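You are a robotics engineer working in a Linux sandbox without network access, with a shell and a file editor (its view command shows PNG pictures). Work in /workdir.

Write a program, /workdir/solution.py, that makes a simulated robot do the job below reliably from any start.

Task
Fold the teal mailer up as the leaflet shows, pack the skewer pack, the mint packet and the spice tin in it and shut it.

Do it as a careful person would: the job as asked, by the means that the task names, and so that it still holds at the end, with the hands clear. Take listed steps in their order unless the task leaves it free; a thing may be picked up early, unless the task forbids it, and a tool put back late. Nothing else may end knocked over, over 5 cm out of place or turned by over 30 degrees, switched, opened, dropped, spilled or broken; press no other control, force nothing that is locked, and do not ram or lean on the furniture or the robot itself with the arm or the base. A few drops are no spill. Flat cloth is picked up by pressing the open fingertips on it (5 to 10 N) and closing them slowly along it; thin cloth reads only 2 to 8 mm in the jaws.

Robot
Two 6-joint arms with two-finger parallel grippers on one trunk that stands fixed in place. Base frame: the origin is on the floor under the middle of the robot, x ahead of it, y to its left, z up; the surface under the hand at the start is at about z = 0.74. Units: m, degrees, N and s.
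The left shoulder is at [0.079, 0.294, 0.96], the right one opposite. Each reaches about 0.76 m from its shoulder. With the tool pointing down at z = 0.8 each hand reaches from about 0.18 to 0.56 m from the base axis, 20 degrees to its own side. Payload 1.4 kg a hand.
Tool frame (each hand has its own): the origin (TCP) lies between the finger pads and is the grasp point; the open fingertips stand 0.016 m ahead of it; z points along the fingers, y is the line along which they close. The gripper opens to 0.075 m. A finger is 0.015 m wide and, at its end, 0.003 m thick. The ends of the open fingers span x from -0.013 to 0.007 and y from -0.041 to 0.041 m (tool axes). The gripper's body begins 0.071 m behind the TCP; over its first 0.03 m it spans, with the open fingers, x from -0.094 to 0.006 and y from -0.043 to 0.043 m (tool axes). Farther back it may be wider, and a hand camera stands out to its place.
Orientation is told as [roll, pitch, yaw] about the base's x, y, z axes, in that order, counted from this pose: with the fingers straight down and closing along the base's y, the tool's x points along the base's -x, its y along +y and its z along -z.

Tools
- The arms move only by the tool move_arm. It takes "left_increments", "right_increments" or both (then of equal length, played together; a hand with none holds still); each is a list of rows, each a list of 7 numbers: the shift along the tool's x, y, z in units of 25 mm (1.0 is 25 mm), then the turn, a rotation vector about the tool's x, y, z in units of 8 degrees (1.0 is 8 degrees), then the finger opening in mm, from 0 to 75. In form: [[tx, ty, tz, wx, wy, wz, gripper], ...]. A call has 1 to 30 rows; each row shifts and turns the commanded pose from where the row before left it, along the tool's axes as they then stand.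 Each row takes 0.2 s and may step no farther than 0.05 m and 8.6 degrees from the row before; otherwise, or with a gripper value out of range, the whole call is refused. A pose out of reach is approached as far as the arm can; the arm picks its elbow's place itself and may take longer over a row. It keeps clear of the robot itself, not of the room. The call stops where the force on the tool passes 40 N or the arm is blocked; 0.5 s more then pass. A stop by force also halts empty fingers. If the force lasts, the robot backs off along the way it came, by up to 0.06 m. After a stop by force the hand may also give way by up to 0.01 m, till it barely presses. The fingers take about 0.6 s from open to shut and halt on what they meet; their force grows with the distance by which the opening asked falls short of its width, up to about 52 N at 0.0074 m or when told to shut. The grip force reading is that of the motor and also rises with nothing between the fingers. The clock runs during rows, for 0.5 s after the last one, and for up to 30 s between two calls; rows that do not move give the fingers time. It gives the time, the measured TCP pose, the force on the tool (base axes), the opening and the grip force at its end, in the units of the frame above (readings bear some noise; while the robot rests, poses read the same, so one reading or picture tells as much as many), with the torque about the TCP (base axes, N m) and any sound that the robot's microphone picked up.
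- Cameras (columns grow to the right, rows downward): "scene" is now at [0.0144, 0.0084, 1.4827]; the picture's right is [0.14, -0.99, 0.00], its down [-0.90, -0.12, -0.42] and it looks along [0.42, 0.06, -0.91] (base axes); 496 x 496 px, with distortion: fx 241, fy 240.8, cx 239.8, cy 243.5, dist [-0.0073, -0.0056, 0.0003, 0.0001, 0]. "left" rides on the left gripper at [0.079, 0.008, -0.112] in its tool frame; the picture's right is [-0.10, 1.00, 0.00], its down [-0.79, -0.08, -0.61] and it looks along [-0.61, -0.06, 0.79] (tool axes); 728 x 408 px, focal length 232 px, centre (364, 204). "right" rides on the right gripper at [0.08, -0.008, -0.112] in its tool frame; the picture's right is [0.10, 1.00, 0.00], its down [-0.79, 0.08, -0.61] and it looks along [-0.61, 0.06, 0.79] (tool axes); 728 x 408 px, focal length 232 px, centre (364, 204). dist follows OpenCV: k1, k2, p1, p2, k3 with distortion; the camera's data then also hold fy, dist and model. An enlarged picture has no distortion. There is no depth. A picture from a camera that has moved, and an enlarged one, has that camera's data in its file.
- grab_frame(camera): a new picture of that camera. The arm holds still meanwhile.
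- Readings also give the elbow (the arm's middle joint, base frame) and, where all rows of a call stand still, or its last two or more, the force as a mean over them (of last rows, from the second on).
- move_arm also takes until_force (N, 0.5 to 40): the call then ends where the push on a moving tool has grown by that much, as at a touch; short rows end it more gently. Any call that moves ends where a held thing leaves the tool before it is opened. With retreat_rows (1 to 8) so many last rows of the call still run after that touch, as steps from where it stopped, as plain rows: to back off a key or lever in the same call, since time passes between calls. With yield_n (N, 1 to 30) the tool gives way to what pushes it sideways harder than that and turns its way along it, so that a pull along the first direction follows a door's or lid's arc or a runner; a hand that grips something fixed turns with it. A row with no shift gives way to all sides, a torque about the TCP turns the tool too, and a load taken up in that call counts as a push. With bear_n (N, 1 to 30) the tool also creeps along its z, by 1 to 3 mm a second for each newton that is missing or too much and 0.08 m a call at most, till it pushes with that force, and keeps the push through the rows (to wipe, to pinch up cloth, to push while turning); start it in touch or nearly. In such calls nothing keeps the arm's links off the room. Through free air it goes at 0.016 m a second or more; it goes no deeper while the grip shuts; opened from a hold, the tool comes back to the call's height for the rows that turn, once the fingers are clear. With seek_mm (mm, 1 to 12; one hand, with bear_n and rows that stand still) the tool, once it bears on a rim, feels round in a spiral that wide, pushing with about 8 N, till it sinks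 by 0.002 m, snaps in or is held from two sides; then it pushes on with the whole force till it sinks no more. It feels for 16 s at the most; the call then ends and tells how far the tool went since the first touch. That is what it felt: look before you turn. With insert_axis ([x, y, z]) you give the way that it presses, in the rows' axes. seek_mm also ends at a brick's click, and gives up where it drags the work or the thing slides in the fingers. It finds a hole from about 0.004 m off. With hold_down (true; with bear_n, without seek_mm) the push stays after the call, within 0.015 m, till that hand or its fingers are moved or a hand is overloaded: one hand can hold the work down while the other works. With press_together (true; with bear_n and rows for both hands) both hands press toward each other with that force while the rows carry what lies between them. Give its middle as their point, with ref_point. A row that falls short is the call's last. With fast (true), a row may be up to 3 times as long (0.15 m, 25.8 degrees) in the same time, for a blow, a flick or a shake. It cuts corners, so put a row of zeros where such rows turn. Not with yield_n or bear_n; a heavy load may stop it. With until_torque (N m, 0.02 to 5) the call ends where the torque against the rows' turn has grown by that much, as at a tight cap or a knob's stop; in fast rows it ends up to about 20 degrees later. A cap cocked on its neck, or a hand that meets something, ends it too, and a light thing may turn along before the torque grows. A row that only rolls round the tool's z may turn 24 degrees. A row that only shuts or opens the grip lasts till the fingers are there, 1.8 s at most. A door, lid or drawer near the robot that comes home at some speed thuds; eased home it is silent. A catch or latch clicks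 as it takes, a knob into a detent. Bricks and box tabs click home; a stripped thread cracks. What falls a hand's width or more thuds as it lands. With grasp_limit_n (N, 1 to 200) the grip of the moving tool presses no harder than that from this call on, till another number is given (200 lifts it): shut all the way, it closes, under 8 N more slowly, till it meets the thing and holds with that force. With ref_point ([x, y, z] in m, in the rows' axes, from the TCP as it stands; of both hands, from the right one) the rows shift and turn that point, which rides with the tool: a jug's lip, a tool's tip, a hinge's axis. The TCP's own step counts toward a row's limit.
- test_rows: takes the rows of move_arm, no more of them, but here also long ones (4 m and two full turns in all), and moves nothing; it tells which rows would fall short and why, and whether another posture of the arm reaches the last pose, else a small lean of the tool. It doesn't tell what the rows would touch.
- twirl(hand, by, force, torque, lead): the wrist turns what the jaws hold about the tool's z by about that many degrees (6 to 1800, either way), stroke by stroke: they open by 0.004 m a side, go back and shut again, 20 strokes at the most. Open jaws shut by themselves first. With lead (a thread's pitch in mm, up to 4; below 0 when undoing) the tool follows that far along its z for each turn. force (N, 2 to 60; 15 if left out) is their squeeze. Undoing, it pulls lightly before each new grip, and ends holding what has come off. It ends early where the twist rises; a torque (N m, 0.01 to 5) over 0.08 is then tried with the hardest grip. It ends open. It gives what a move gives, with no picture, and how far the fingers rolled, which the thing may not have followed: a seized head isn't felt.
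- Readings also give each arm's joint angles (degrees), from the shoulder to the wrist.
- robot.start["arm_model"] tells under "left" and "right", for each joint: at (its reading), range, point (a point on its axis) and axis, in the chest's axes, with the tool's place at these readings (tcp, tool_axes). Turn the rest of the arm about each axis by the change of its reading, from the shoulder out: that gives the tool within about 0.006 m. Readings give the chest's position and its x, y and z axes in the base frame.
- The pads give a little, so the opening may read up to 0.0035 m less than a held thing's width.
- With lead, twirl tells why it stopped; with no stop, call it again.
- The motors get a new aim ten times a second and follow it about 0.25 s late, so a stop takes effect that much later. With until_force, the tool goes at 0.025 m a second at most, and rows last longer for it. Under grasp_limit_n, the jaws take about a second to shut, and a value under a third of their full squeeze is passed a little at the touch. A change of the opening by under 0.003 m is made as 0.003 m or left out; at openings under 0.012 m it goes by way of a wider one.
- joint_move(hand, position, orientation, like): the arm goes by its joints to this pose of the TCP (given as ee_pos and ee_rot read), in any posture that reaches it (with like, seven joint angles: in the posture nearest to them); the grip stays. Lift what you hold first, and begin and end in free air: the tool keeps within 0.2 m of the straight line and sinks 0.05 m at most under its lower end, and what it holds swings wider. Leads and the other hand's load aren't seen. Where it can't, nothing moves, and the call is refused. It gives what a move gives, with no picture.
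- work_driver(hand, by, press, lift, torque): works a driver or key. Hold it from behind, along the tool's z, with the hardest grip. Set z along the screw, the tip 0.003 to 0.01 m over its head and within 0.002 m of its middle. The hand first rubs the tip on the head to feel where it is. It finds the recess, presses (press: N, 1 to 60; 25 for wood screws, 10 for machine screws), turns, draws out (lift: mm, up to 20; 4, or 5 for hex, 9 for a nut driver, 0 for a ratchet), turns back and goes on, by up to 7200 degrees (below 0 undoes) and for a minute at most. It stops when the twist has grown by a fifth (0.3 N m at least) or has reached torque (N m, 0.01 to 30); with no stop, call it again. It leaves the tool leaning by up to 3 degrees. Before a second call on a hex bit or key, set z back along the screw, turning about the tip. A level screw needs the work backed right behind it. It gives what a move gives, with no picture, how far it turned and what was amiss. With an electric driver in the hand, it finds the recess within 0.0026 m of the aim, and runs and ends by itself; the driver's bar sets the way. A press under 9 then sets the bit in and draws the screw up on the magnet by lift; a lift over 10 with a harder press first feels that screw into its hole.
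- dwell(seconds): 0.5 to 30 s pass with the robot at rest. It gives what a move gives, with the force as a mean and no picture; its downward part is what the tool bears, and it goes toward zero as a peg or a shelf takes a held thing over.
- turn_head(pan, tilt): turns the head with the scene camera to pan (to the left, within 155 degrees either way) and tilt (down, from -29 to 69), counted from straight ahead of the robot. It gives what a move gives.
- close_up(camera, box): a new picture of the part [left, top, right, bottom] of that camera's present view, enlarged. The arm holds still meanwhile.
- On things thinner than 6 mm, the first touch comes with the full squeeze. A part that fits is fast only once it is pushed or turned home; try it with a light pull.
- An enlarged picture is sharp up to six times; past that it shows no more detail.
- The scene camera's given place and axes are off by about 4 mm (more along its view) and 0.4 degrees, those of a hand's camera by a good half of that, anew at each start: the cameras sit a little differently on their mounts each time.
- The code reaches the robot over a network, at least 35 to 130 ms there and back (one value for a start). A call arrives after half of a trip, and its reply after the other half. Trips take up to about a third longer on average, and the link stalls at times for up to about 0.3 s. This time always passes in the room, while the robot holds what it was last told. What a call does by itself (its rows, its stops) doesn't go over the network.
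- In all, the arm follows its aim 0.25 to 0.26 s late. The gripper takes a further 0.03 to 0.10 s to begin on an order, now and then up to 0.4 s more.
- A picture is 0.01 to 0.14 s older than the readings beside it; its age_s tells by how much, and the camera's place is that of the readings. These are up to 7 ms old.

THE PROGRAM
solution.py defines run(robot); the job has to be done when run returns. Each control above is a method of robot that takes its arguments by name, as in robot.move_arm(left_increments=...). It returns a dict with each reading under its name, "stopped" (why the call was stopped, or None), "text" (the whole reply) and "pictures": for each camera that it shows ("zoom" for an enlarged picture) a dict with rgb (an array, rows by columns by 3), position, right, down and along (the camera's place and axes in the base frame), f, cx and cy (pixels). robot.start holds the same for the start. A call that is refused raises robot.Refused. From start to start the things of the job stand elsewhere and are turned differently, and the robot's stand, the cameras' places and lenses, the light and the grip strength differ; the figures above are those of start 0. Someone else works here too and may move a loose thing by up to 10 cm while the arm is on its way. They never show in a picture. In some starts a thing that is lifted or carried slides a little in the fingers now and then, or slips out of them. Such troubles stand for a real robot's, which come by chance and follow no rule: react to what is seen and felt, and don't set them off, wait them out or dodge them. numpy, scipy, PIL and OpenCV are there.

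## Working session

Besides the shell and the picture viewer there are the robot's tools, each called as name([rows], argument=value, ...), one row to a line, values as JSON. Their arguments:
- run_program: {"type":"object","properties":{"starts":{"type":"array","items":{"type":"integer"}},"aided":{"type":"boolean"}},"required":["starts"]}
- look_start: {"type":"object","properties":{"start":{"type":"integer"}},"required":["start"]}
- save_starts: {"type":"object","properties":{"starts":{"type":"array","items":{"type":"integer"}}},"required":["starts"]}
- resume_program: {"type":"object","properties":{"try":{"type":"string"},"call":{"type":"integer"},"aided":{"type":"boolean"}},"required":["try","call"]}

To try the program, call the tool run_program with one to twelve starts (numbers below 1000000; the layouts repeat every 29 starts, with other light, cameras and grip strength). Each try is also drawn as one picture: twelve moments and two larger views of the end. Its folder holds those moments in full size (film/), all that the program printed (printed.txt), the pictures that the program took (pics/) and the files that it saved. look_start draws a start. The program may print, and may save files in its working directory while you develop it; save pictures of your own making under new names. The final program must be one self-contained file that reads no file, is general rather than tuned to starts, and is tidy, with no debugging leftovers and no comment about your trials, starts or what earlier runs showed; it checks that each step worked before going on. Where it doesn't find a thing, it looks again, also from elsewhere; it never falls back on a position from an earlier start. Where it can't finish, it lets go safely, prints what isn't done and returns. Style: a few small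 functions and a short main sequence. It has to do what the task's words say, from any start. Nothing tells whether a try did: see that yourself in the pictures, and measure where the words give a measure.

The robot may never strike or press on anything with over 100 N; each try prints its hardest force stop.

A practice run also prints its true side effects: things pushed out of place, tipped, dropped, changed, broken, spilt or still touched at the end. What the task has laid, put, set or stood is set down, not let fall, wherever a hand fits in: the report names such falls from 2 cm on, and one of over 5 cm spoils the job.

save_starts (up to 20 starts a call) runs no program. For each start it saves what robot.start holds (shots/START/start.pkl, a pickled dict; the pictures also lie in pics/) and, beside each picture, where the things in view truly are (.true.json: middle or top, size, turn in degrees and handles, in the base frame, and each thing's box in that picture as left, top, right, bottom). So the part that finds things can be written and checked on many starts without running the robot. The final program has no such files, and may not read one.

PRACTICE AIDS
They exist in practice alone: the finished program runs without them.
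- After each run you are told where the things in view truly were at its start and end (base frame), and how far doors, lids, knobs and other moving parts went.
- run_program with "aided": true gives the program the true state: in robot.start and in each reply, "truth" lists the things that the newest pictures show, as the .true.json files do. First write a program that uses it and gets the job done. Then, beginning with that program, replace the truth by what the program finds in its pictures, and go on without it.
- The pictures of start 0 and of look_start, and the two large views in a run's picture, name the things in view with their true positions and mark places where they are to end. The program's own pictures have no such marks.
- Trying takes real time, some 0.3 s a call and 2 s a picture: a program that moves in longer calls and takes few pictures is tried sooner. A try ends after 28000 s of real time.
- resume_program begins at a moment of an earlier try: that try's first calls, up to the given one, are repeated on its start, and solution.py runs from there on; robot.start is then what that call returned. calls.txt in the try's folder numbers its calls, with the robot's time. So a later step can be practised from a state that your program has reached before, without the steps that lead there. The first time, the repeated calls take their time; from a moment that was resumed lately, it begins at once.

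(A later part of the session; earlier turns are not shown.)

```bash
cd /workdir && ls && diff -rq src src_101 && echo same; wc -c src/*.py
```

```text
__pycache__
b.sh
c.sh
dev
dev_mech_backup
l.sh
m.sh
mk.sh
mont.py
pics
runs
shots
sl.sh
solution.py
solution_101.txt
src
src_090
src_100
src_101
start0
v.sh
x.sh
same
 3745 src/1_geometry.py
13073 src/2_arms.py
 7228 src/3_mailer.py
13083 src/4_vision.py
 5992 src/5_job.py
 9578 src/6_prepare.py
16696 src/7_fold.py
11114 src/8_pack.py
 2931 src/9_run.py
83440 total
```

```bash
cd /workdir && cat src/7_fold.py
```

```text
# ---------------------------------------------------------------- folding
# The card springs back by about a third, so each crease is bent well past its angle and held for a while.

PRY_AT = -70


def pin(job, arm, point, lean, back=70, over=35):
    """Pin the card to the table with the shut fingertips."""
    pose = job.box.hand((*point, 5), lean)
    arm.go(shifted(drawn_back(pose, back), over * UP), width=0)
    arm.press(pose, 16)


def look_again(job, loose=()):
    """See that the mailer has stayed where it was while a hand came to pin it."""
    before = job.box.place
    expect(np.linalg.norm(job.look(loose).place - before) < 20, 'the mailer has moved')
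    return job.box


def over_wall(job, arm):
    arm.go(job.box.hand((-10, 110 * arm.side, 135), sided(arm.side, -60, 30, 33)), width=0)


def unpin(job, arm):
    arm.ease()
    arm.go(shifted(drawn_back(arm.goal, 70), 35 * UP))
    over_wall(job, arm)


def pry_front_edge(job, keys):
    """Press a fingertip against the front edge and raise it for a while. Keys: the front half's angle, the hand's tilt,
    how far up the finger the edge lies, and the inward and upward force."""
    (left, right), box, pad = job.arms, job.box, finger(30)

    def outside(u, height):
        return box.hand((u, PRY_AT, height), (0, 8, -90), pad)

    def edge(angle, tilt, deep, inward, up):
        point = (61.5 - 193 * cos(angle), PRY_AT, floor + 193 * sin(angle))
        push = [inward * cos(angle) + up * sin(angle), inward / 8, up * cos(angle) - inward * sin(angle)]
        return box.hand(point, (0, tilt, -90), pad - deep * UP), 60, box.way(push)

    right.go(outside(-148, 60), width=60)
    right.press(outside(-142, 2), 4.5)
    floor, down = max(box.local(carry(right.pose, pad))[2], -4), left.push
    right.go(edge(0, 8, 0, 0, 0)[0], push=box.way([3, 0, -4]), step=3)
    job.play({right: right.stay(edge(0, 8, 0, 9, -3)[2]), left: left.stay(0.9 * down - box.way([2.5, 0, 0]))})
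    right.follow([(0, 8, 0, 9, -1), (1.5, 8, 0, 9, 1.5), *keys], edge, [1, 2, 2, 9, 1.2], burst=15)
    job.wait(5)
    left.play(left.stay(down))
    right.follow([(*keys[-1][:3], 3, 0), (12, 12, keys[-1][2], 0, 0)], edge, [4, 4, 2, 9, 1.2])
    right.go(shifted(right.goal, box.way([-22, 0, 0])), shifted(right.goal, box.way([-22, -10, 20])), step=25)


def raise_front_edge(job):
    """Pry the front half up while the back wall is held down: first by friction alone, which leaves a gap under the
    edge, then further with the finger in that gap."""
    pry_front_edge(job, [(4, 5, 0, 9, 2.5), (15, -3, 0, 9, 4.5), (27, -12, 0, 9, 5.5)])
    pry_front_edge(job, [(4, 11, 0, 9, 2), (15, 22, 1, 8, 3), (30, 30, 4, 7, 3), (44, 30, 8, 6, 3)])
    expect(job.guess({'base': 5, 'back': 5}, [(10, 10)]).angles['base'] > 6, 'the front edge has not risen')


def fold_front_wall(job):
    """Raise the front edge, pinch the front wall and bend it over."""
    left, right = job.arms
    get_ready(job, flat=True)
    job.box = job.box.bent({'base': max(job.box.angles['base'], job.box.angles['back'])})
    pin(job, left, (108, 0), (-80, 44, -40))
    if look_again(job).point((-131.5, 0, 0), 'front')[2] < TABLE + 22:
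        raise_front_edge(job)
    box, v = job.box, np.interp(job.box.place[1], [40, 115], [-50, -80])  # where the right hand reaches it

    def grip(angle, down):
        return box.bent({'base': 0, 'back': 0, 'front': angle}).pinching('front', (-107, v), 47), 0, -down * UP

    pinch, (u, _, height) = grip(62, 0)[0], box.local(box.point((-131.5, 0, 0), 'front'))
    low = np.clip(height - 26, 9, 45)

    def under(ahead, height):
        return tool(box.point((u + ahead, v, height)), pinch[:3, 2], pinch[:3, 0], finger(-37.5 * np.sign(pinch[2, 1])))

    right.go(under(-12, low + 60), width=75)
    right.reach(under(-6, low + 11), step=15)
    right.go(under(0, low), under(16, low), step=4)
    route = right.route(pinch, step=5, turn=6)
    widths = np.linspace(75, 0, len(route) + 1)[1:]
    right.play([(joints, width, push) for (joints, _, push), width in zip(route, widths)])
    right.pinch('front wall', -3 * UP)
    left.ease()
    left.go(shifted(left.goal, box.way([0, 30, 60])), shifted(left.goal, box.way([-30, 200, 120])))
    right.follow([(62, 3), (100, 6), (155, 6)], grip, 5, burst=6)
    job.wait(9)
    right.follow([(155, 6), (100, 4)], grip, 6)
    right.let_go()
    right.lift(70)


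def check_front_wall(job):
    box = job.guess({'front': 22, 'base': 4, 'back': 4}, [(80, 12, 12), (35, 12, 12), (0, 12, 12), (0, 0, 0)])
    expect(box.angles['front'] > 72, 'the front wall does not stand')


def fold_back_wall(job):
    """Swing the lid over by its left wing, the back wall with it."""
    (left, right), wing = job.arms, ('wing', 1)
    get_ready(job, flat=True)
    left.go(job.box.hand((170, 230, 160), (-62, 60, -80)), width=40)
    job.box = job.box.bent({'base': 0})
    pin(job, right, (8, -18), (63, 22, -30), 0, 145)
    box = look_again(job)
    start = box.angles['back']

    def grip(back, lid, bend, heading, ahead=0, up=0):
        pose = box.bent({'back': back, 'lid': lid, wing: bend}).pinching(wing, (192, 120), heading)
        return pose, 0, box.way([ahead, 0, up])

    def under(ahead, v, up):
        axes = grip(start, 0, 30, -72)[0][:3, :3]
        point = box.point((61.5 + 130 * cos(start) + ahead, v, max(9, 130 * sin(start) - 16) + up))
        return tool(point, axes[:, 2], axes[:, 0], finger(-20 * np.sign(axes[2, 1])))

    rising = [(13, 2, 30, -73, 0, 2), (35, 3, 27, -82, -1, 2), (60, 3, 26, -92, -1.5, 2), (80, 0, 18, -102, -2, 0)]
    first = (start + 2, *(np.interp(start + 2, np.array(rising)[:, 0], column) for column in np.array(rising).T[1:]))
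    upright, over = (86, 0, 16, -102, -2, -9), (158, -14, 0, -100, 0, -10)
    if start < 22:
        left.reach(under(-10, 172, 20), step=20)
        left.go(under(-9, 165, 0), step=4)
        left.go(under(2, 122, 0), step=8)
    else:
        left.reach(drawn_back(grip(*first)[0], 70), drawn_back(grip(*first)[0], 10), step=15)
    left.go(grip(*first)[0], width=14, step=5)
    left.pinch('wing')
    left.follow([first, *(key for key in rising if key[0] > start + 10), upright], grip, [4, 4, 4, 4, 2, 3], burst=15)
    right.lift()
    right.go(box.hand((-20, -230, 150), (63, 35, -30)), box.hand((90, -220, 110), (80, 55, -30)))
    left.follow([upright, (110, 0, 12, -104, -4, -10), (135, -8, 4, -104, -3, -10), over], grip, 4, burst=4, gain=0.4)
    left.insist(6, gain=0.4, rows=4)
    left.follow([over, (120, -8, 8, -102, -1, -5), (98, -5, 16, -100, 0, -3)], grip, 6)
    left.let_go()


def check_back_wall(job):
    loose = {'back': 10, 'base': 3, 'lid': 4, ('wing', 1): 8, **both('back ear', 5)}
    states = [(84, 0, 0, 12, -10, -10), *((back, 0, 0, 12, 0, 0) for back in (60, 38, 14)), (12, 12, 0, 0, 0, 0)]
    expect(job.guess(loose, states).angles['back'] > 72, 'the back wall does not stand')


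def push_flap(job, arm, name, v, keys):
    """Fold an ear or a wing in by a push on its outer face. Keys: its angle, the fingertip's u, the lean, the force."""
    box = job.box

    def aim(angle, u, heading, tilt, roll, force, gap, out=0):
        lean = sided(arm.side, heading, tilt, roll)
        pose = box.bent({name: angle}).behind(name, (u, arm.side * (v + out)), lean, gap)
        return pose, 0, force * box.bent({name: angle - 12}).way(UP, name)

    square = next(key for key in keys if key[0] == 90)
    forth = [(*keys[0][:5], 0, 24), *((*key, 0) for key in keys)]
    back = [forth[-1], (*keys[-2][:5], 0, 0), (*square[:5], 0, 0), (75, *square[1:5], 0, 20)]
    arm.go(shifted(aim(*forth[0], 45)[0], 25 * UP), width=0)
    arm.reach(aim(*forth[0])[0])
    arm.follow(forth, aim, [8, 5, 6, 6, 6, 2, 8], burst=6)
    arm.insist()
    job.wait(6)
    arm.follow(back, aim, [12, 8, 8, 8, 8, 2, 10])
    arm.go(shifted(arm.goal, box.way([0, 60 * arm.side, 20])), step=25)
    job.box = box.bent({name: 90})


# An ear is pushed low at first and upward, or its wall tips in and jams it on the base.
EARS = {'back ear': [(-10, 80, -72, 52, -90, 1), (45, 91, -65, 52, -100, 1), (90, 93, -58, 52, -108, 1),
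                     (130, 93, -46, 47, -120, 1), (163, 93, -40, 48, -120, 0)],
        'front ear': [(0, -75, -84, 52, -80, 1), (50, -91, -70, 55, -90, 1), (90, -93, -70, 55, -98, 1),
                      (130, -93, -78, 57, -100, 1), (163, -93, -85, 62, -90, 0)]}


def push_ears(job, arm, enough):
    for ear, keys in EARS.items():
        if job.box.angles[ear, arm.side] < enough:
            push_flap(job, arm, (ear, arm.side), 145, keys)


def fold_ears(job, side):
    """Push both ears of one side in, while the other hand pins the base."""
    arm, holder = job.hands(side)
    get_ready(job)
    over_wall(job, holder)
    pin(job, holder, (12, -13 * side), sided(side, 60, 27, -33))
    job.box = look_again(job).bent({'front': 76, 'back': 74})
    push_ears(job, arm, 80)
    unpin(job, holder)
    job.stand_by()


def check_ears(job, side):
    box = job.look({'front': 12, 'back': 12, **{(ear, side): 50 for ear in EARS}})
    expect(min(box.angles[ear, side] for ear in EARS) > 78, 'an ear has not stayed in')


def draw_walls_upright(job):
    """Press on each right ear and draw it inward, which pulls its wall along. A click ends this early."""
    arm, box, clicks = job.right, job.box, job.clicks
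    arm.go(box.hand((-30, -150, 110), (72, 57, 0)), width=0)
    for wall, end, turned_in in (('front', -1, 92), ('back', 1, 104)):
        ear = wall + ' ear', -1

        def aim(wall_angle, ear_angle, force):
            point = box.bent({wall: wall_angle, ear: ear_angle}).point((128.5 * end, -125, CARD / 2), ear)
            pose = box.hand(box.local(point), (62 - 10 * end, 60, -10), [6, 0, -3])
            return pose, 0, box.way([-0.3 * force * end, 0, -force])

        start = box.angles[wall], box.angles[ear]
        arm.go(shifted(aim(*start, 0)[0], 25 * UP), step=25)
        if job.clicks == clicks:
            arm.press(aim(*start, 0)[0], 4, 12)
            arm.follow([(*start, 5), (90, turned_in, 5)], aim, [3, 6, 3])
            arm.lift(30)
    arm.go(box.hand((0, -170, 130), (65, 57, 0)))


def square_up(job):
    get_ready(job)
    draw_walls_upright(job)
    job.stand_by()


def check_square(job):
    box = job.guess({'front': 12, 'back': 12}, [(82, 82)])
    expect(min(box.angles['front'], box.angles['back']) > 77, 'the walls lean out')


def rolled(side, outer, over):
    """A side flap's angles, with the outer wall at `outer` and the inner wall `over` that."""
    top = min(0.82 * over, 90)
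    return {('outer', side): outer, ('top', side): top, ('inner', side): over - top}


def curl(box, side):
    return box.angles['top', side] + box.angles['inner', side]


def raise_side_edge(job, arm, holder):
    """Pry a side flap's end up by its edge, so that it stays a little raised; tells if the finger kept its hold."""
    box, side, down = job.box, arm.side, holder.push
    inward, pad = box.way([0, -side, 0]), finger(20 * side)

    def edge(angle, force, up, out=0):
        point = (0, side * (176 + 73 * cos(angle) + out), floor + 73 * sin(angle))
        along, across = cos(0.85 * angle), sin(0.85 * angle)
        push = (force * along + up * across) * inward + (up * along - force * across) * UP
        return box.astride(side, point, 8 + angle / 8, angle ** 2 / 235, pad), 40, push

    floor = 2
    arm.go(shifted(edge(0, 0, 0, 13)[0], 88 * UP), width=40)
    arm.press(edge(0, 0, 0, 10)[0], 3)
    floor = box.local(carry(arm.pose, pad))[2]
    arm.go(edge(0, 0, 0)[0], push=2 * inward - 4 * UP, step=3)
    job.play({arm: arm.stay(8.5 * inward - 3 * UP), holder: holder.stay(down - 2.5 * inward)})
    arm.follow([(0, 8.5, -1), (4, 8.5, 1), (30, 8, 1), (68, 6, 1)], edge, [3.5, 9, 9], burst=4)
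    job.wait(2)
    held = (carry(arm.pose, pad) - carry(arm.goal, pad)) @ inward < 10
    holder.play(holder.stay(down))
    arm.follow([(68, 3, 0), (35, 0, 0)], edge, 8)
    arm.go(shifted(arm.goal, -40 * inward), step=25)
    return held


# A side flap's two angles, the hand's tilt, the opening and the downward force. The force slides the fingers deep, and
# the outward tilt lets the inner wall rise as its tabs ride over the base.
ROLL = [(0, 25, 50, 0, 0), (20, 38, 57, 10, 0), (45, 42, 60, 50, 0), (70, 45, 60, 75, 0), (90, 55, 58, 75, 0),
        (90, 90, 37, 63, 0), (90, 135, 7, 42, 3), (90, 148, -5, 38, 5), (90, 160, -13, 32, 0), (90, 170, -13, 24, 0),
        (90, 180, -13, 18, 0)]


def roll_side(job, arm):
    """Roll a side flap up and over the ears between the open fingers."""
    box, side = job.box, arm.side

    def aim(outer, over, tilt, width, down):
        point = box.local(box.bent(rolled(side, outer, over)).point((18, 223 * side, 0), ('inner', side)))
        return box.astride(side, point, tilt, 38, finger(-side * width / 2)), width, -down * UP

    if curl(box, side) > 85:  # curled already, so the lower finger has to raise it
        keys, out = ROLL[4:], box.way([0, 85 * side, -25])
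    else:
        keys, out = [key for key in ROLL if key[0] > box.angles['outer', side] - 15], box.way([0, 40 * side, 0])
    start, width, _ = aim(*keys[0])
    start = shifted(start, (8 if keys[0][0] else -4) * UP)
    arm.go(shifted(start, out + 25 * UP), width=width, step=25, turn=6)
    arm.reach(shifted(start, out))
    arm.go(start, step=10)
    for last, key in zip(keys, keys[1:]):
        arm.glide([last, key], aim)
        expect(arm.off(arm.aim) < (15 if key[0] < 90 else 25 + 2 * key[-1]), 'the side flap jams')


def seat(job, arm, tilt, height=16):
    """The pose with the fingers astride a rolled side wall and the palm on its top."""
    return job.box.astride(arm.side, (18, (90.5 - 0.36 * tilt) * arm.side, height), tilt, 38, finger(-9 * arm.side))


def squeeze_side(job, arm):
    """Squeeze a rolled side wall while no load holds its tabs on the base, which brings them over the slots."""
    arm.ease()
    arm.play(arm.route(seat(job, arm, -4, 20), step=4) + [(arm.solve(seat(job, arm, -4, 20), arm.aim), 6, NONE)] * 5)


def press_home(job, arm, tilt, width, force):
    """Bear on a rolled side wall with the palm. Tilted outward, the fingers keep its tabs over the slots."""
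    route = arm.route(seat(job, arm, tilt), step=4, push=-6 * UP)
    rows = [(arm.width, 10), (arm.width, force), *[(width, force)] * 3]
    with suppress(Trouble):  # the sudden give can stop the arm
        arm.play(route + [(route[-1][0], opening, -n * UP) for opening, n in rows])


def pin_base(job, holder):
    over_wall(job, holder)
    pin(job, holder, (7, 34 * holder.side), sided(holder.side, -66, 35, 20))


def lock_side(job, arm, holder):
    """Press a rolled side wall ever harder until both its tabs have clicked home, then level its top."""
    press_home(job, arm, -11, 18, 14)
    for tilt, width, force in ((-11, 15, 18), (-8, 15, 22), (-11, 14, 26), (-5, 14, 26), (-9, 15, 26)):
        if job.clicks < 2:
            squeeze_side(job, arm)
            press_home(job, arm, tilt, width, force)
        if job.clicks < 2 and holder is job.right and tilt == -11:  # leaning walls lift the ears, which prop the top
            if holder.push.any():
                unpin(job, holder)
            draw_walls_upright(job)
    press_home(job, arm, 2, 18, 14)
    if job.clicks < 2 and not holder.push.any():
        pin_base(job, holder)


def fold_side_wall(job, side):
    """Raise a side flap, roll it over the ears and lock its tabs in the base, which the other hand pins."""
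    arm, holder = job.hands(side)
    get_ready(job)
    pin_base(job, holder)
    if look_again(job, {(ear, side): 10 for ear in EARS}).corners(('inner', side))[:, 2].max() < TABLE + 18:
        push_ears(job, arm, 82)
        expect(raise_side_edge(job, arm, holder), 'the finger has slipped off the side flap')
        job.box = job.box.bent(rolled(side, 1, 25))
    roll_side(job, arm)
    job.box = job.box.bent({**rolled(side, 90, 180), ('front ear', side): 90, ('back ear', side): 90})
    lock_side(job, arm, holder)
    arm.ease()
    arm.grip(36)
    arm.go(shifted(arm.goal, 75 * UP), job.waiting_pose(arm), step=25)
    if holder.push.any():
        unpin(job, holder)
    job.stand_by()


def check_side_wall(job, side):
    states = [(90, 180), (50, 113), (50, 60), (50, 25), (25, 25), (1, 25), (0, 0)]
    loose = {**dict.fromkeys(rolled(side, 0, 0), 10), 'front': 4, 'back': 4}
    box = job.look(loose, [rolled(side, *state) for state in states])
    expect(box.angles['outer', side] > 83 and curl(box, side) > 160, 'a side wall does not stand')
    expect(job.clicks >= 2, 'the tabs of a side wall have not clicked home')
    job.clicks = 0
```

```bash
cd /workdir && cat src/*.py > solution.py && cmp solution.py solution_101.txt && cat src/5_job.py src/9_run.py src/3_mailer.py
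```

```text
# ---------------------------------------------------------------- looking

LOOKS = [((300, 170, 200), (-20, 5, 0)), ((420, 150, 140), (-60, 25, 30)), ((410, 150, 140), (-90, 15, 0)),
         ((450, 220, 140), (0, 35, 0)), ((500, 150, 140), (-45, 45, -60)), ((420, 190, 140), (-65, 50, -90)),
         ((340, 150, 140), (-85, 50, -60)), ((430, 240, 110), (-90, 8, -90)), ((320, 190, 160), (-20, 15, -70)),
         ((330, 200, 140), (-40, 10, 75)), ((540, 200, 150), (-30, 40, 0)), ((480, 130, 110), (-80, 44, -20))]


class Job(Rig):
    """The rig, and what it has last seen of the table, the mailer and the goods."""

    def __init__(self, robot):
        super().__init__(robot)
        self.box, self.goods, self.unpacked = None, {}, list(GOODS)
        self.scene, self.eye, self.table, self.edge = None, None, None, None

    def picture(self, camera):
        return View(self.call('grab_frame', camera=camera)['pictures'][camera])

    def zoom(self, points, margin):
        """A close-up of the scene round some points, with a margin in pixels."""
        pixels = self.scene.pixels(np.reshape(points, (-1, 3)))
        window = np.clip([pixels.min(0) - margin, pixels.max(0) + margin], 0, self.scene.size).astype(int)
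        view = View(self.call('close_up', camera='scene', box=window.ravel().tolist())['pictures']['zoom'])
        view.camera = view.camera @ self.eye
        return view

    def overview(self):
        return self.zoom([(x, y, TABLE) for x in (200, 800) for y in (-620, 620)], 0)

    def close_view(self):
        return self.zoom(np.vstack([self.box.corners(name) for name in PANELS]), 15)

    def look(self, loose=(), guesses=({},)):
        """Find the mailer anew. Panels may be `loose` by so many degrees about the best of the guessed angles."""
        loose = {**{name: 2 for name, angle in self.box.angles.items() if angle}, **dict(loose)}
        known = self.box
        for attempt in range(4):
            view, before = self.overview() if attempt == 2 else self.close_view(), self.box
            turns = range(-30, 31, 6) if attempt < 2 else range(-60, 61, 6)
            fits = [find_mailer(view, before.bent(guess), loose, turns) for guess in guesses]
            self.box = max(fits, key=partial(likeness, view))
            if np.linalg.norm(self.box.place[:2] - before.place[:2]) < 30 and share_seen(view, self.box) > 0.35:
                return self.box
        self.box = known
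        raise Trouble('the mailer is not to be made out')

    def guess(self, loose, states):
        """Look, trying rows of angles for the loose panels."""
        return self.look(loose, [dict(zip(loose, state)) for state in states])

    def stand_back(self):
        """Swing both arms out of the scene camera's sight."""
        self.play({arm: arm.swing(np.radians([-68, 5, 100, 75, 90, 0])) for arm in self.arms})

    def waiting_pose(self, arm):
        return self.box.hand((-40, 215 * arm.side, 140), sided(arm.side, -60, 42, -75))

    def stand_by(self):
        """Both hands to their waiting poses beside the mailer."""
        self.play({arm: arm.route(self.waiting_pose(arm), width=0) for arm in self.arms})

    def find(self, name):
        """Where one of the goods lies on the table: seen close, else in the whole scene, else by a hand's camera."""
        def views():
            if name in self.goods:
                yield self.zoom([*self.goods[name][:2], TABLE], 50)
            yield self.overview()
            self.stand_back()
            yield self.overview()
            for arm in self.arms:
                arm.go(tool(np.array([330, 380 * arm.side, 960]), *leaning(0, 0, 0)))
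                yield self.from_hand(arm)
                self.stand_back()

        table = cv2.dilate(np.uint8(self.table), np.ones((21, 21)))
        for view in views():
            for place in find_good(view, name):
                if (table & stencil([outline_of(name, place)])).any():
                    self.goods[name] = place
                    return place
        self.goods.pop(name, None)
        raise Trouble(f'the {name} is not to be found')

    def from_hand(self, arm):
        self.wait(0.5)
        view = self.picture(arm.name)
        view.camera = arm.pose @ arm.mount
        return view


def find_blank(job):
    """Turn the head until the flat blank is in sight."""
    for pan in (0, 25, -25):
        job.call('turn_head', pan=pan, tilt=61)
        job.stand_back()
        job.scene, job.eye = job.picture('scene'), np.eye(4)
        job.box = find_mailer(job.overview(), Mailer([450, 0, 0]), {}, range(0, 360, 6))
        with suppress(Trouble):
            return job.look()
    raise Trouble('the blank is not to be found')


def survey(job):
    """Find the flat blank and the table, and with the blank's known size the scene camera's true distance."""
    find_blank(job)
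    view = job.close_view()
    given = view.camera

    def state(numbers):
        view.camera = given @ nudge([0, 0, numbers[3], 0, 0, 0])
        return job.box.moved(numbers[:3])

    numbers = align(view, state, [*job.box.place, 0], [5, 5, 1, 6], (3, 2, 2))[0]
    job.box, job.eye = state(numbers), np.linalg.inv(given) @ view.camera
    job.table, job.edge = table_top(job.overview(), job.box)


def calibrate_arms(job):
    """Look at the blank with both hands' cameras from many poses, to learn where the hands truly are."""
    box, shots = job.look(), {arm: [] for arm in job.arms}
    for (x, y, height), lean in LOOKS:
        poses = [tool(np.array([x, side * y, TABLE + height]), *leaning(*sided(side, *lean))) for side in (1, -1)]
        job.play({arm: arm.route(pose, width=75) for arm, pose in zip(job.arms, poses)})
        job.wait(1)
        for arm in job.arms:
            shots[arm].append((arm.joints, job.picture(arm.name)))
    job.stand_back()
    expect(np.abs(job.look().place - box.place).max() < 2, 'the blank has been moved')
    for arm in job.arms:
        calibrate(arm, box, shots[arm])


# ---------------------------------------------------------------- the job

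def for_both_sides(what, act, check):
    return [(what.format(word), partial(act, side=side), partial(check, side=side))
            for word, side in (('left', 1), ('right', -1))]


STEPS = [('find the blank', survey, None),
         ('calibrate the arms', calibrate_arms, None),
         ('make room', make_room, None),
         ('fold the front wall', fold_front_wall, check_front_wall),
         ('fold the back wall', fold_back_wall, check_back_wall),
         ('centre the mailer', centre, None),
         *for_both_sides('fold the {} ears', fold_ears, check_ears),
         ('square the walls up', square_up, check_square),
         *for_both_sides('lock the {} wall', fold_side_wall, check_side_wall),
         *((f'pack the {name}', partial(pack, name=name), partial(check_packed, name=name)) for name in GOODS),
         ('fold the tuck flap', fold_tuck, check_tuck),
         *for_both_sides('fold the {} wing', fold_wing, check_wing),
         ('shut the lid', shut_lid, check_lid)]
TRIES = 5


def put_back(arm):
    """Set what a hand still carries down where it was taken."""
    pose, arm.fetched = arm.fetched, None
    if pose is not None and arm.opening > 20:
        arm.go(*(shifted(stage, (TABLE + 120 - stage[2, 3]) * UP) for stage in (arm.goal, pose)), step=25, turn=6)
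        arm.press(pose, 1)


def retreat(job):
    """Let go of whatever the hands touch and take them away, last the one that holds the mailer down."""
    for arm in sorted(job.arms, key=lambda arm: -arm.push[2] * (arm.width == 0)):
        with suppress(Trouble):
            put_back(arm)
        with suppress(Trouble):
            arm.ease()
            for _ in range(2):
                arm.grip(min(75, 3 * arm.opening + 14))
                arm.go(drawn_back(arm.goal, 35), step=20)
        with suppress(Trouble):
            while arm.goal[2, 3] < TABLE + 200:
                arm.lift(50)
    with suppress(Trouble):
        job.stand_back()


def attempt(job, action):
    """Do an action; where it fails, or a picture gives nothing to reckon with, say why and take the hands away."""
    try:
        action(job)
        return True
    except (Trouble, ValueError, cv2.error) as trouble:
        print(trouble)
        retreat(job)
        return False


def carry_out(job, act, check):
    """Try a step until it is done. Where it has a check, that alone tells, and what it sees guides the next try."""
    for _ in range(TRIES):
        acted = attempt(job, act)
        if attempt(job, check) if check else acted:
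            return True
    return False


def run(robot):
    job = Job(robot)
    for number, (_, act, check) in enumerate(STEPS):
        if not carry_out(job, act, check):
            print('Not done:', ', '.join(step[0] for step in STEPS[number:]))
            return
    print('The mailer is folded, packed and shut.')

# ---------------------------------------------------------------- the mailer

CARD = 3.0


class Panel:
    """A stiff part of the blank: its corners (u, v) when flat, and the crease on which it hangs from its parent."""

    def __init__(self, parent, crease, corners):
        self.parent, self.corners = parent, np.array(corners, float)
        self.pivot = np.array([*crease, CARD / 2])
        self.axis = np.cross([*np.sign(self.corners.mean(0) - crease) * (self.pivot[:2] != 0), 0], UP)
        self.rim, self.outward = outline(self.corners)
        normals = np.unique(self.outward.round(6), axis=0)
        self.sides = np.c_[normals, -(self.corners @ normals.T).max(0)]

    def covers(self, points):
        return (points[:, :2] @ self.sides[:, :2].T + self.sides[:, 2]).max(1) <= 0


def outline(corners, spacing=3.0):
    """Points along a convex polygon, and their outward normals."""
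    points, normals = [], []
    for a, b in zip(corners, np.roll(corners, -1, 0)):
        length = np.linalg.norm(b - a)
        count = int(length / spacing) + 1
        normal = np.array([b[1] - a[1], a[0] - b[0]]) / length
        points += list(a + np.outer(np.arange(count) + 0.5, b - a) / count)
        normals += [normal * np.sign(normal @ (a - corners.mean(0)))] * count
    return np.array(points), np.array(normals)


def lay_out_blank():
    def mirrored(half):
        return half + [(u, -v) for u, v in half[::-1]]

    panels = {
        'base': Panel('table', (61.5, 0), mirrored([(-61.5, 103), (61.5, 103)])),
        'front': Panel('base', (-61.5, 0), mirrored([(-131.5, 100), (-61.5, 100)])),
        'back': Panel('base', (61.5, 0), mirrored([(61.5, 100), (131.5, 100)])),
        'lid': Panel('back', (131.5, 0), mirrored([(131.5, 91.5), (252, 91.5)])),
        'tuck': Panel('lid', (252, 0), mirrored([(252, 87.5), (300, 87.5), (310, 83), (316, 76), (318, 67)]))}
    wing = [(135, 91.5), (138, 103), (142, 112), (149, 122), (160, 135), (175, 146.5), (187, 153.5), (224, 153.5),
            (247, 91.5)]
    for side in (1, -1):
        for name, parent, corners in (
                ('front ear', 'front', [(-64, 100), (-129.5, 100), (-128, 132), (-113, 157), (-64, 157)]),
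                ('back ear', 'back', [(64, 100), (129.5, 100), (128, 132), (113, 157), (64, 157)]),
                ('wing', 'lid', wing),
                ('outer', 'base', [(-63, 103), (-63, 174), (63, 174), (63, 103)]),
                ('top', ('outer', side), [(-59, 174), (-59, 181), (59, 181), (59, 174)]),
                ('inner', ('top', side), [(-58.5, 181), (-56, 249), (56, 249), (58.5, 181)])):
            panels[name, side] = Panel(parent, (0, side * corners[0][1]), [(u, side * v) for u, v in corners])
    for panel in panels.values():
        panel.creased = np.any([other.covers(panel.rim + panel.outward) for other in panels.values()], 0)
    base = panels['base']
    for mirror in product((1, -1), repeat=2):
        rim, outward = outline(np.array([(20, 93.5), (46, 93.5), (46, 99.5), (20, 99.5)]) * mirror)  # a slot
        base.rim, base.outward = np.r_[base.rim, rim], np.r_[base.outward, -outward]
        base.creased = np.r_[base.creased, np.zeros(len(rim), bool)]
    return panels


PANELS = lay_out_blank()


def both(name, value):
    return {(name, 1): value, (name, -1): value}


class Mailer:
    """Where the mailer stands (x, y, heading of u) and how far each panel is folded."""

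    def __init__(self, place, angles=None):
        self.place, self.angles = np.array(place, float), angles or dict.fromkeys(PANELS, 0.0)
        self.frames = {'table': placed([*place[:2], TABLE], place[2])}

    def bent(self, angles):
        return Mailer(self.place, {**self.angles, **angles})

    def moved(self, place):
        return Mailer(place, self.angles)

    def frame(self, name):
        if name not in self.frames:
            panel = PANELS[name]
            fold = hinged(panel.pivot, np.radians(self.angles[name]) * panel.axis)
            self.frames[name] = self.frame(panel.parent) @ fold
        return self.frames[name]

    def point(self, point, name='table'):
        """A point of the flat blank, as the named panel carries it."""
        return carry(self.frame(name), point)

    def way(self, direction, name='table'):
        return self.frame(name)[:3, :3] @ np.array(direction, float)

    def local(self, point):
        return seen_from(self.frames['table'], point)

    def tool(self, point, along, camera, tip=TIP, name='table'):
        return self.frame(name) @ tool(np.array(point, float), along, camera, tip)

    def hand(self, point, lean, tip=TIP):
        return self.tool(point, *leaning(*lean), tip)

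    def pinching(self, name, point, heading, side=-1):
        """The pose with the fingertips on both faces of a panel; `heading` is the fingers' way in the flat blank."""
        return self.tool((*point, CARD / 2), level(heading), level(heading + 90 * side), name=name)

    def behind(self, name, point, lean, gap):
        """The pose with the shut fingertips `gap` off a point of a panel's outer face."""
        axes = self.hand(NONE, lean)[:3, :3]
        thickness = np.abs(self.way(UP, name) @ axes) @ [6, 3, 0]
        return tool(self.point((*point, -gap - thickness), name), axes[:, 2], axes[:, 0])

    def astride(self, side, point, tilt, lean, tip=TIP):
        """The pose with the jaws across a side wall; the fingers `tilt` toward the base and `lean` toward the lid."""
        inward, ahead = np.array([0, -side * sin(tilt), -cos(tilt)]), level(0)
        return self.tool(point, cos(lean) * inward + sin(lean) * ahead, sin(lean) * inward - cos(lean) * ahead, tip)

    def corners(self, name):
        flat = PANELS[name].corners
        return self.point(np.c_[flat, np.full(len(flat), CARD / 2)], name)

    def first_hit(self, eye, points):
        """How far along the way from the eye to each point the first panel lies (1 at the point)."""
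        first = np.full(len(points), np.inf)
        for name, panel in PANELS.items():
            start, ends = seen_from(self.frame(name), eye), seen_from(self.frame(name), points)
            share = (start[2] - CARD / 2) / (start[2] - ends[:, 2] + 1e-9)
            hit = panel.covers(start + share[:, None] * (ends - start)) & (share > 0)
            first[hit] = np.minimum(first, share)[hit]
        return first

    def rims(self, eye, inset=0.0, along=0.0):
        """Points along the panels' rims, on the faces that look toward the eye."""
        points = []
        for name, panel in PANELS.items():
            face = CARD * (seen_from(self.frame(name), eye)[2] > CARD / 2)
            rim = panel.rim + panel.outward @ [[-inset, along], [-along, -inset]]
            points.append(self.point(np.c_[rim, np.full(len(rim), face)], name))
        return np.vstack(points)

    def rims_in_sight(self, eye):
        """Which rim points show: cut edges that nothing hides, and creases against the table."""
        creased = np.concatenate([panel.creased for panel in PANELS.values()])
        shown = self.first_hit(eye, self.rims(eye, 1.0)) > 0.996
        shown[creased & shown] = np.isinf(self.first_hit(eye, self.rims(eye, -4.0)[creased & shown]))
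        return shown
```

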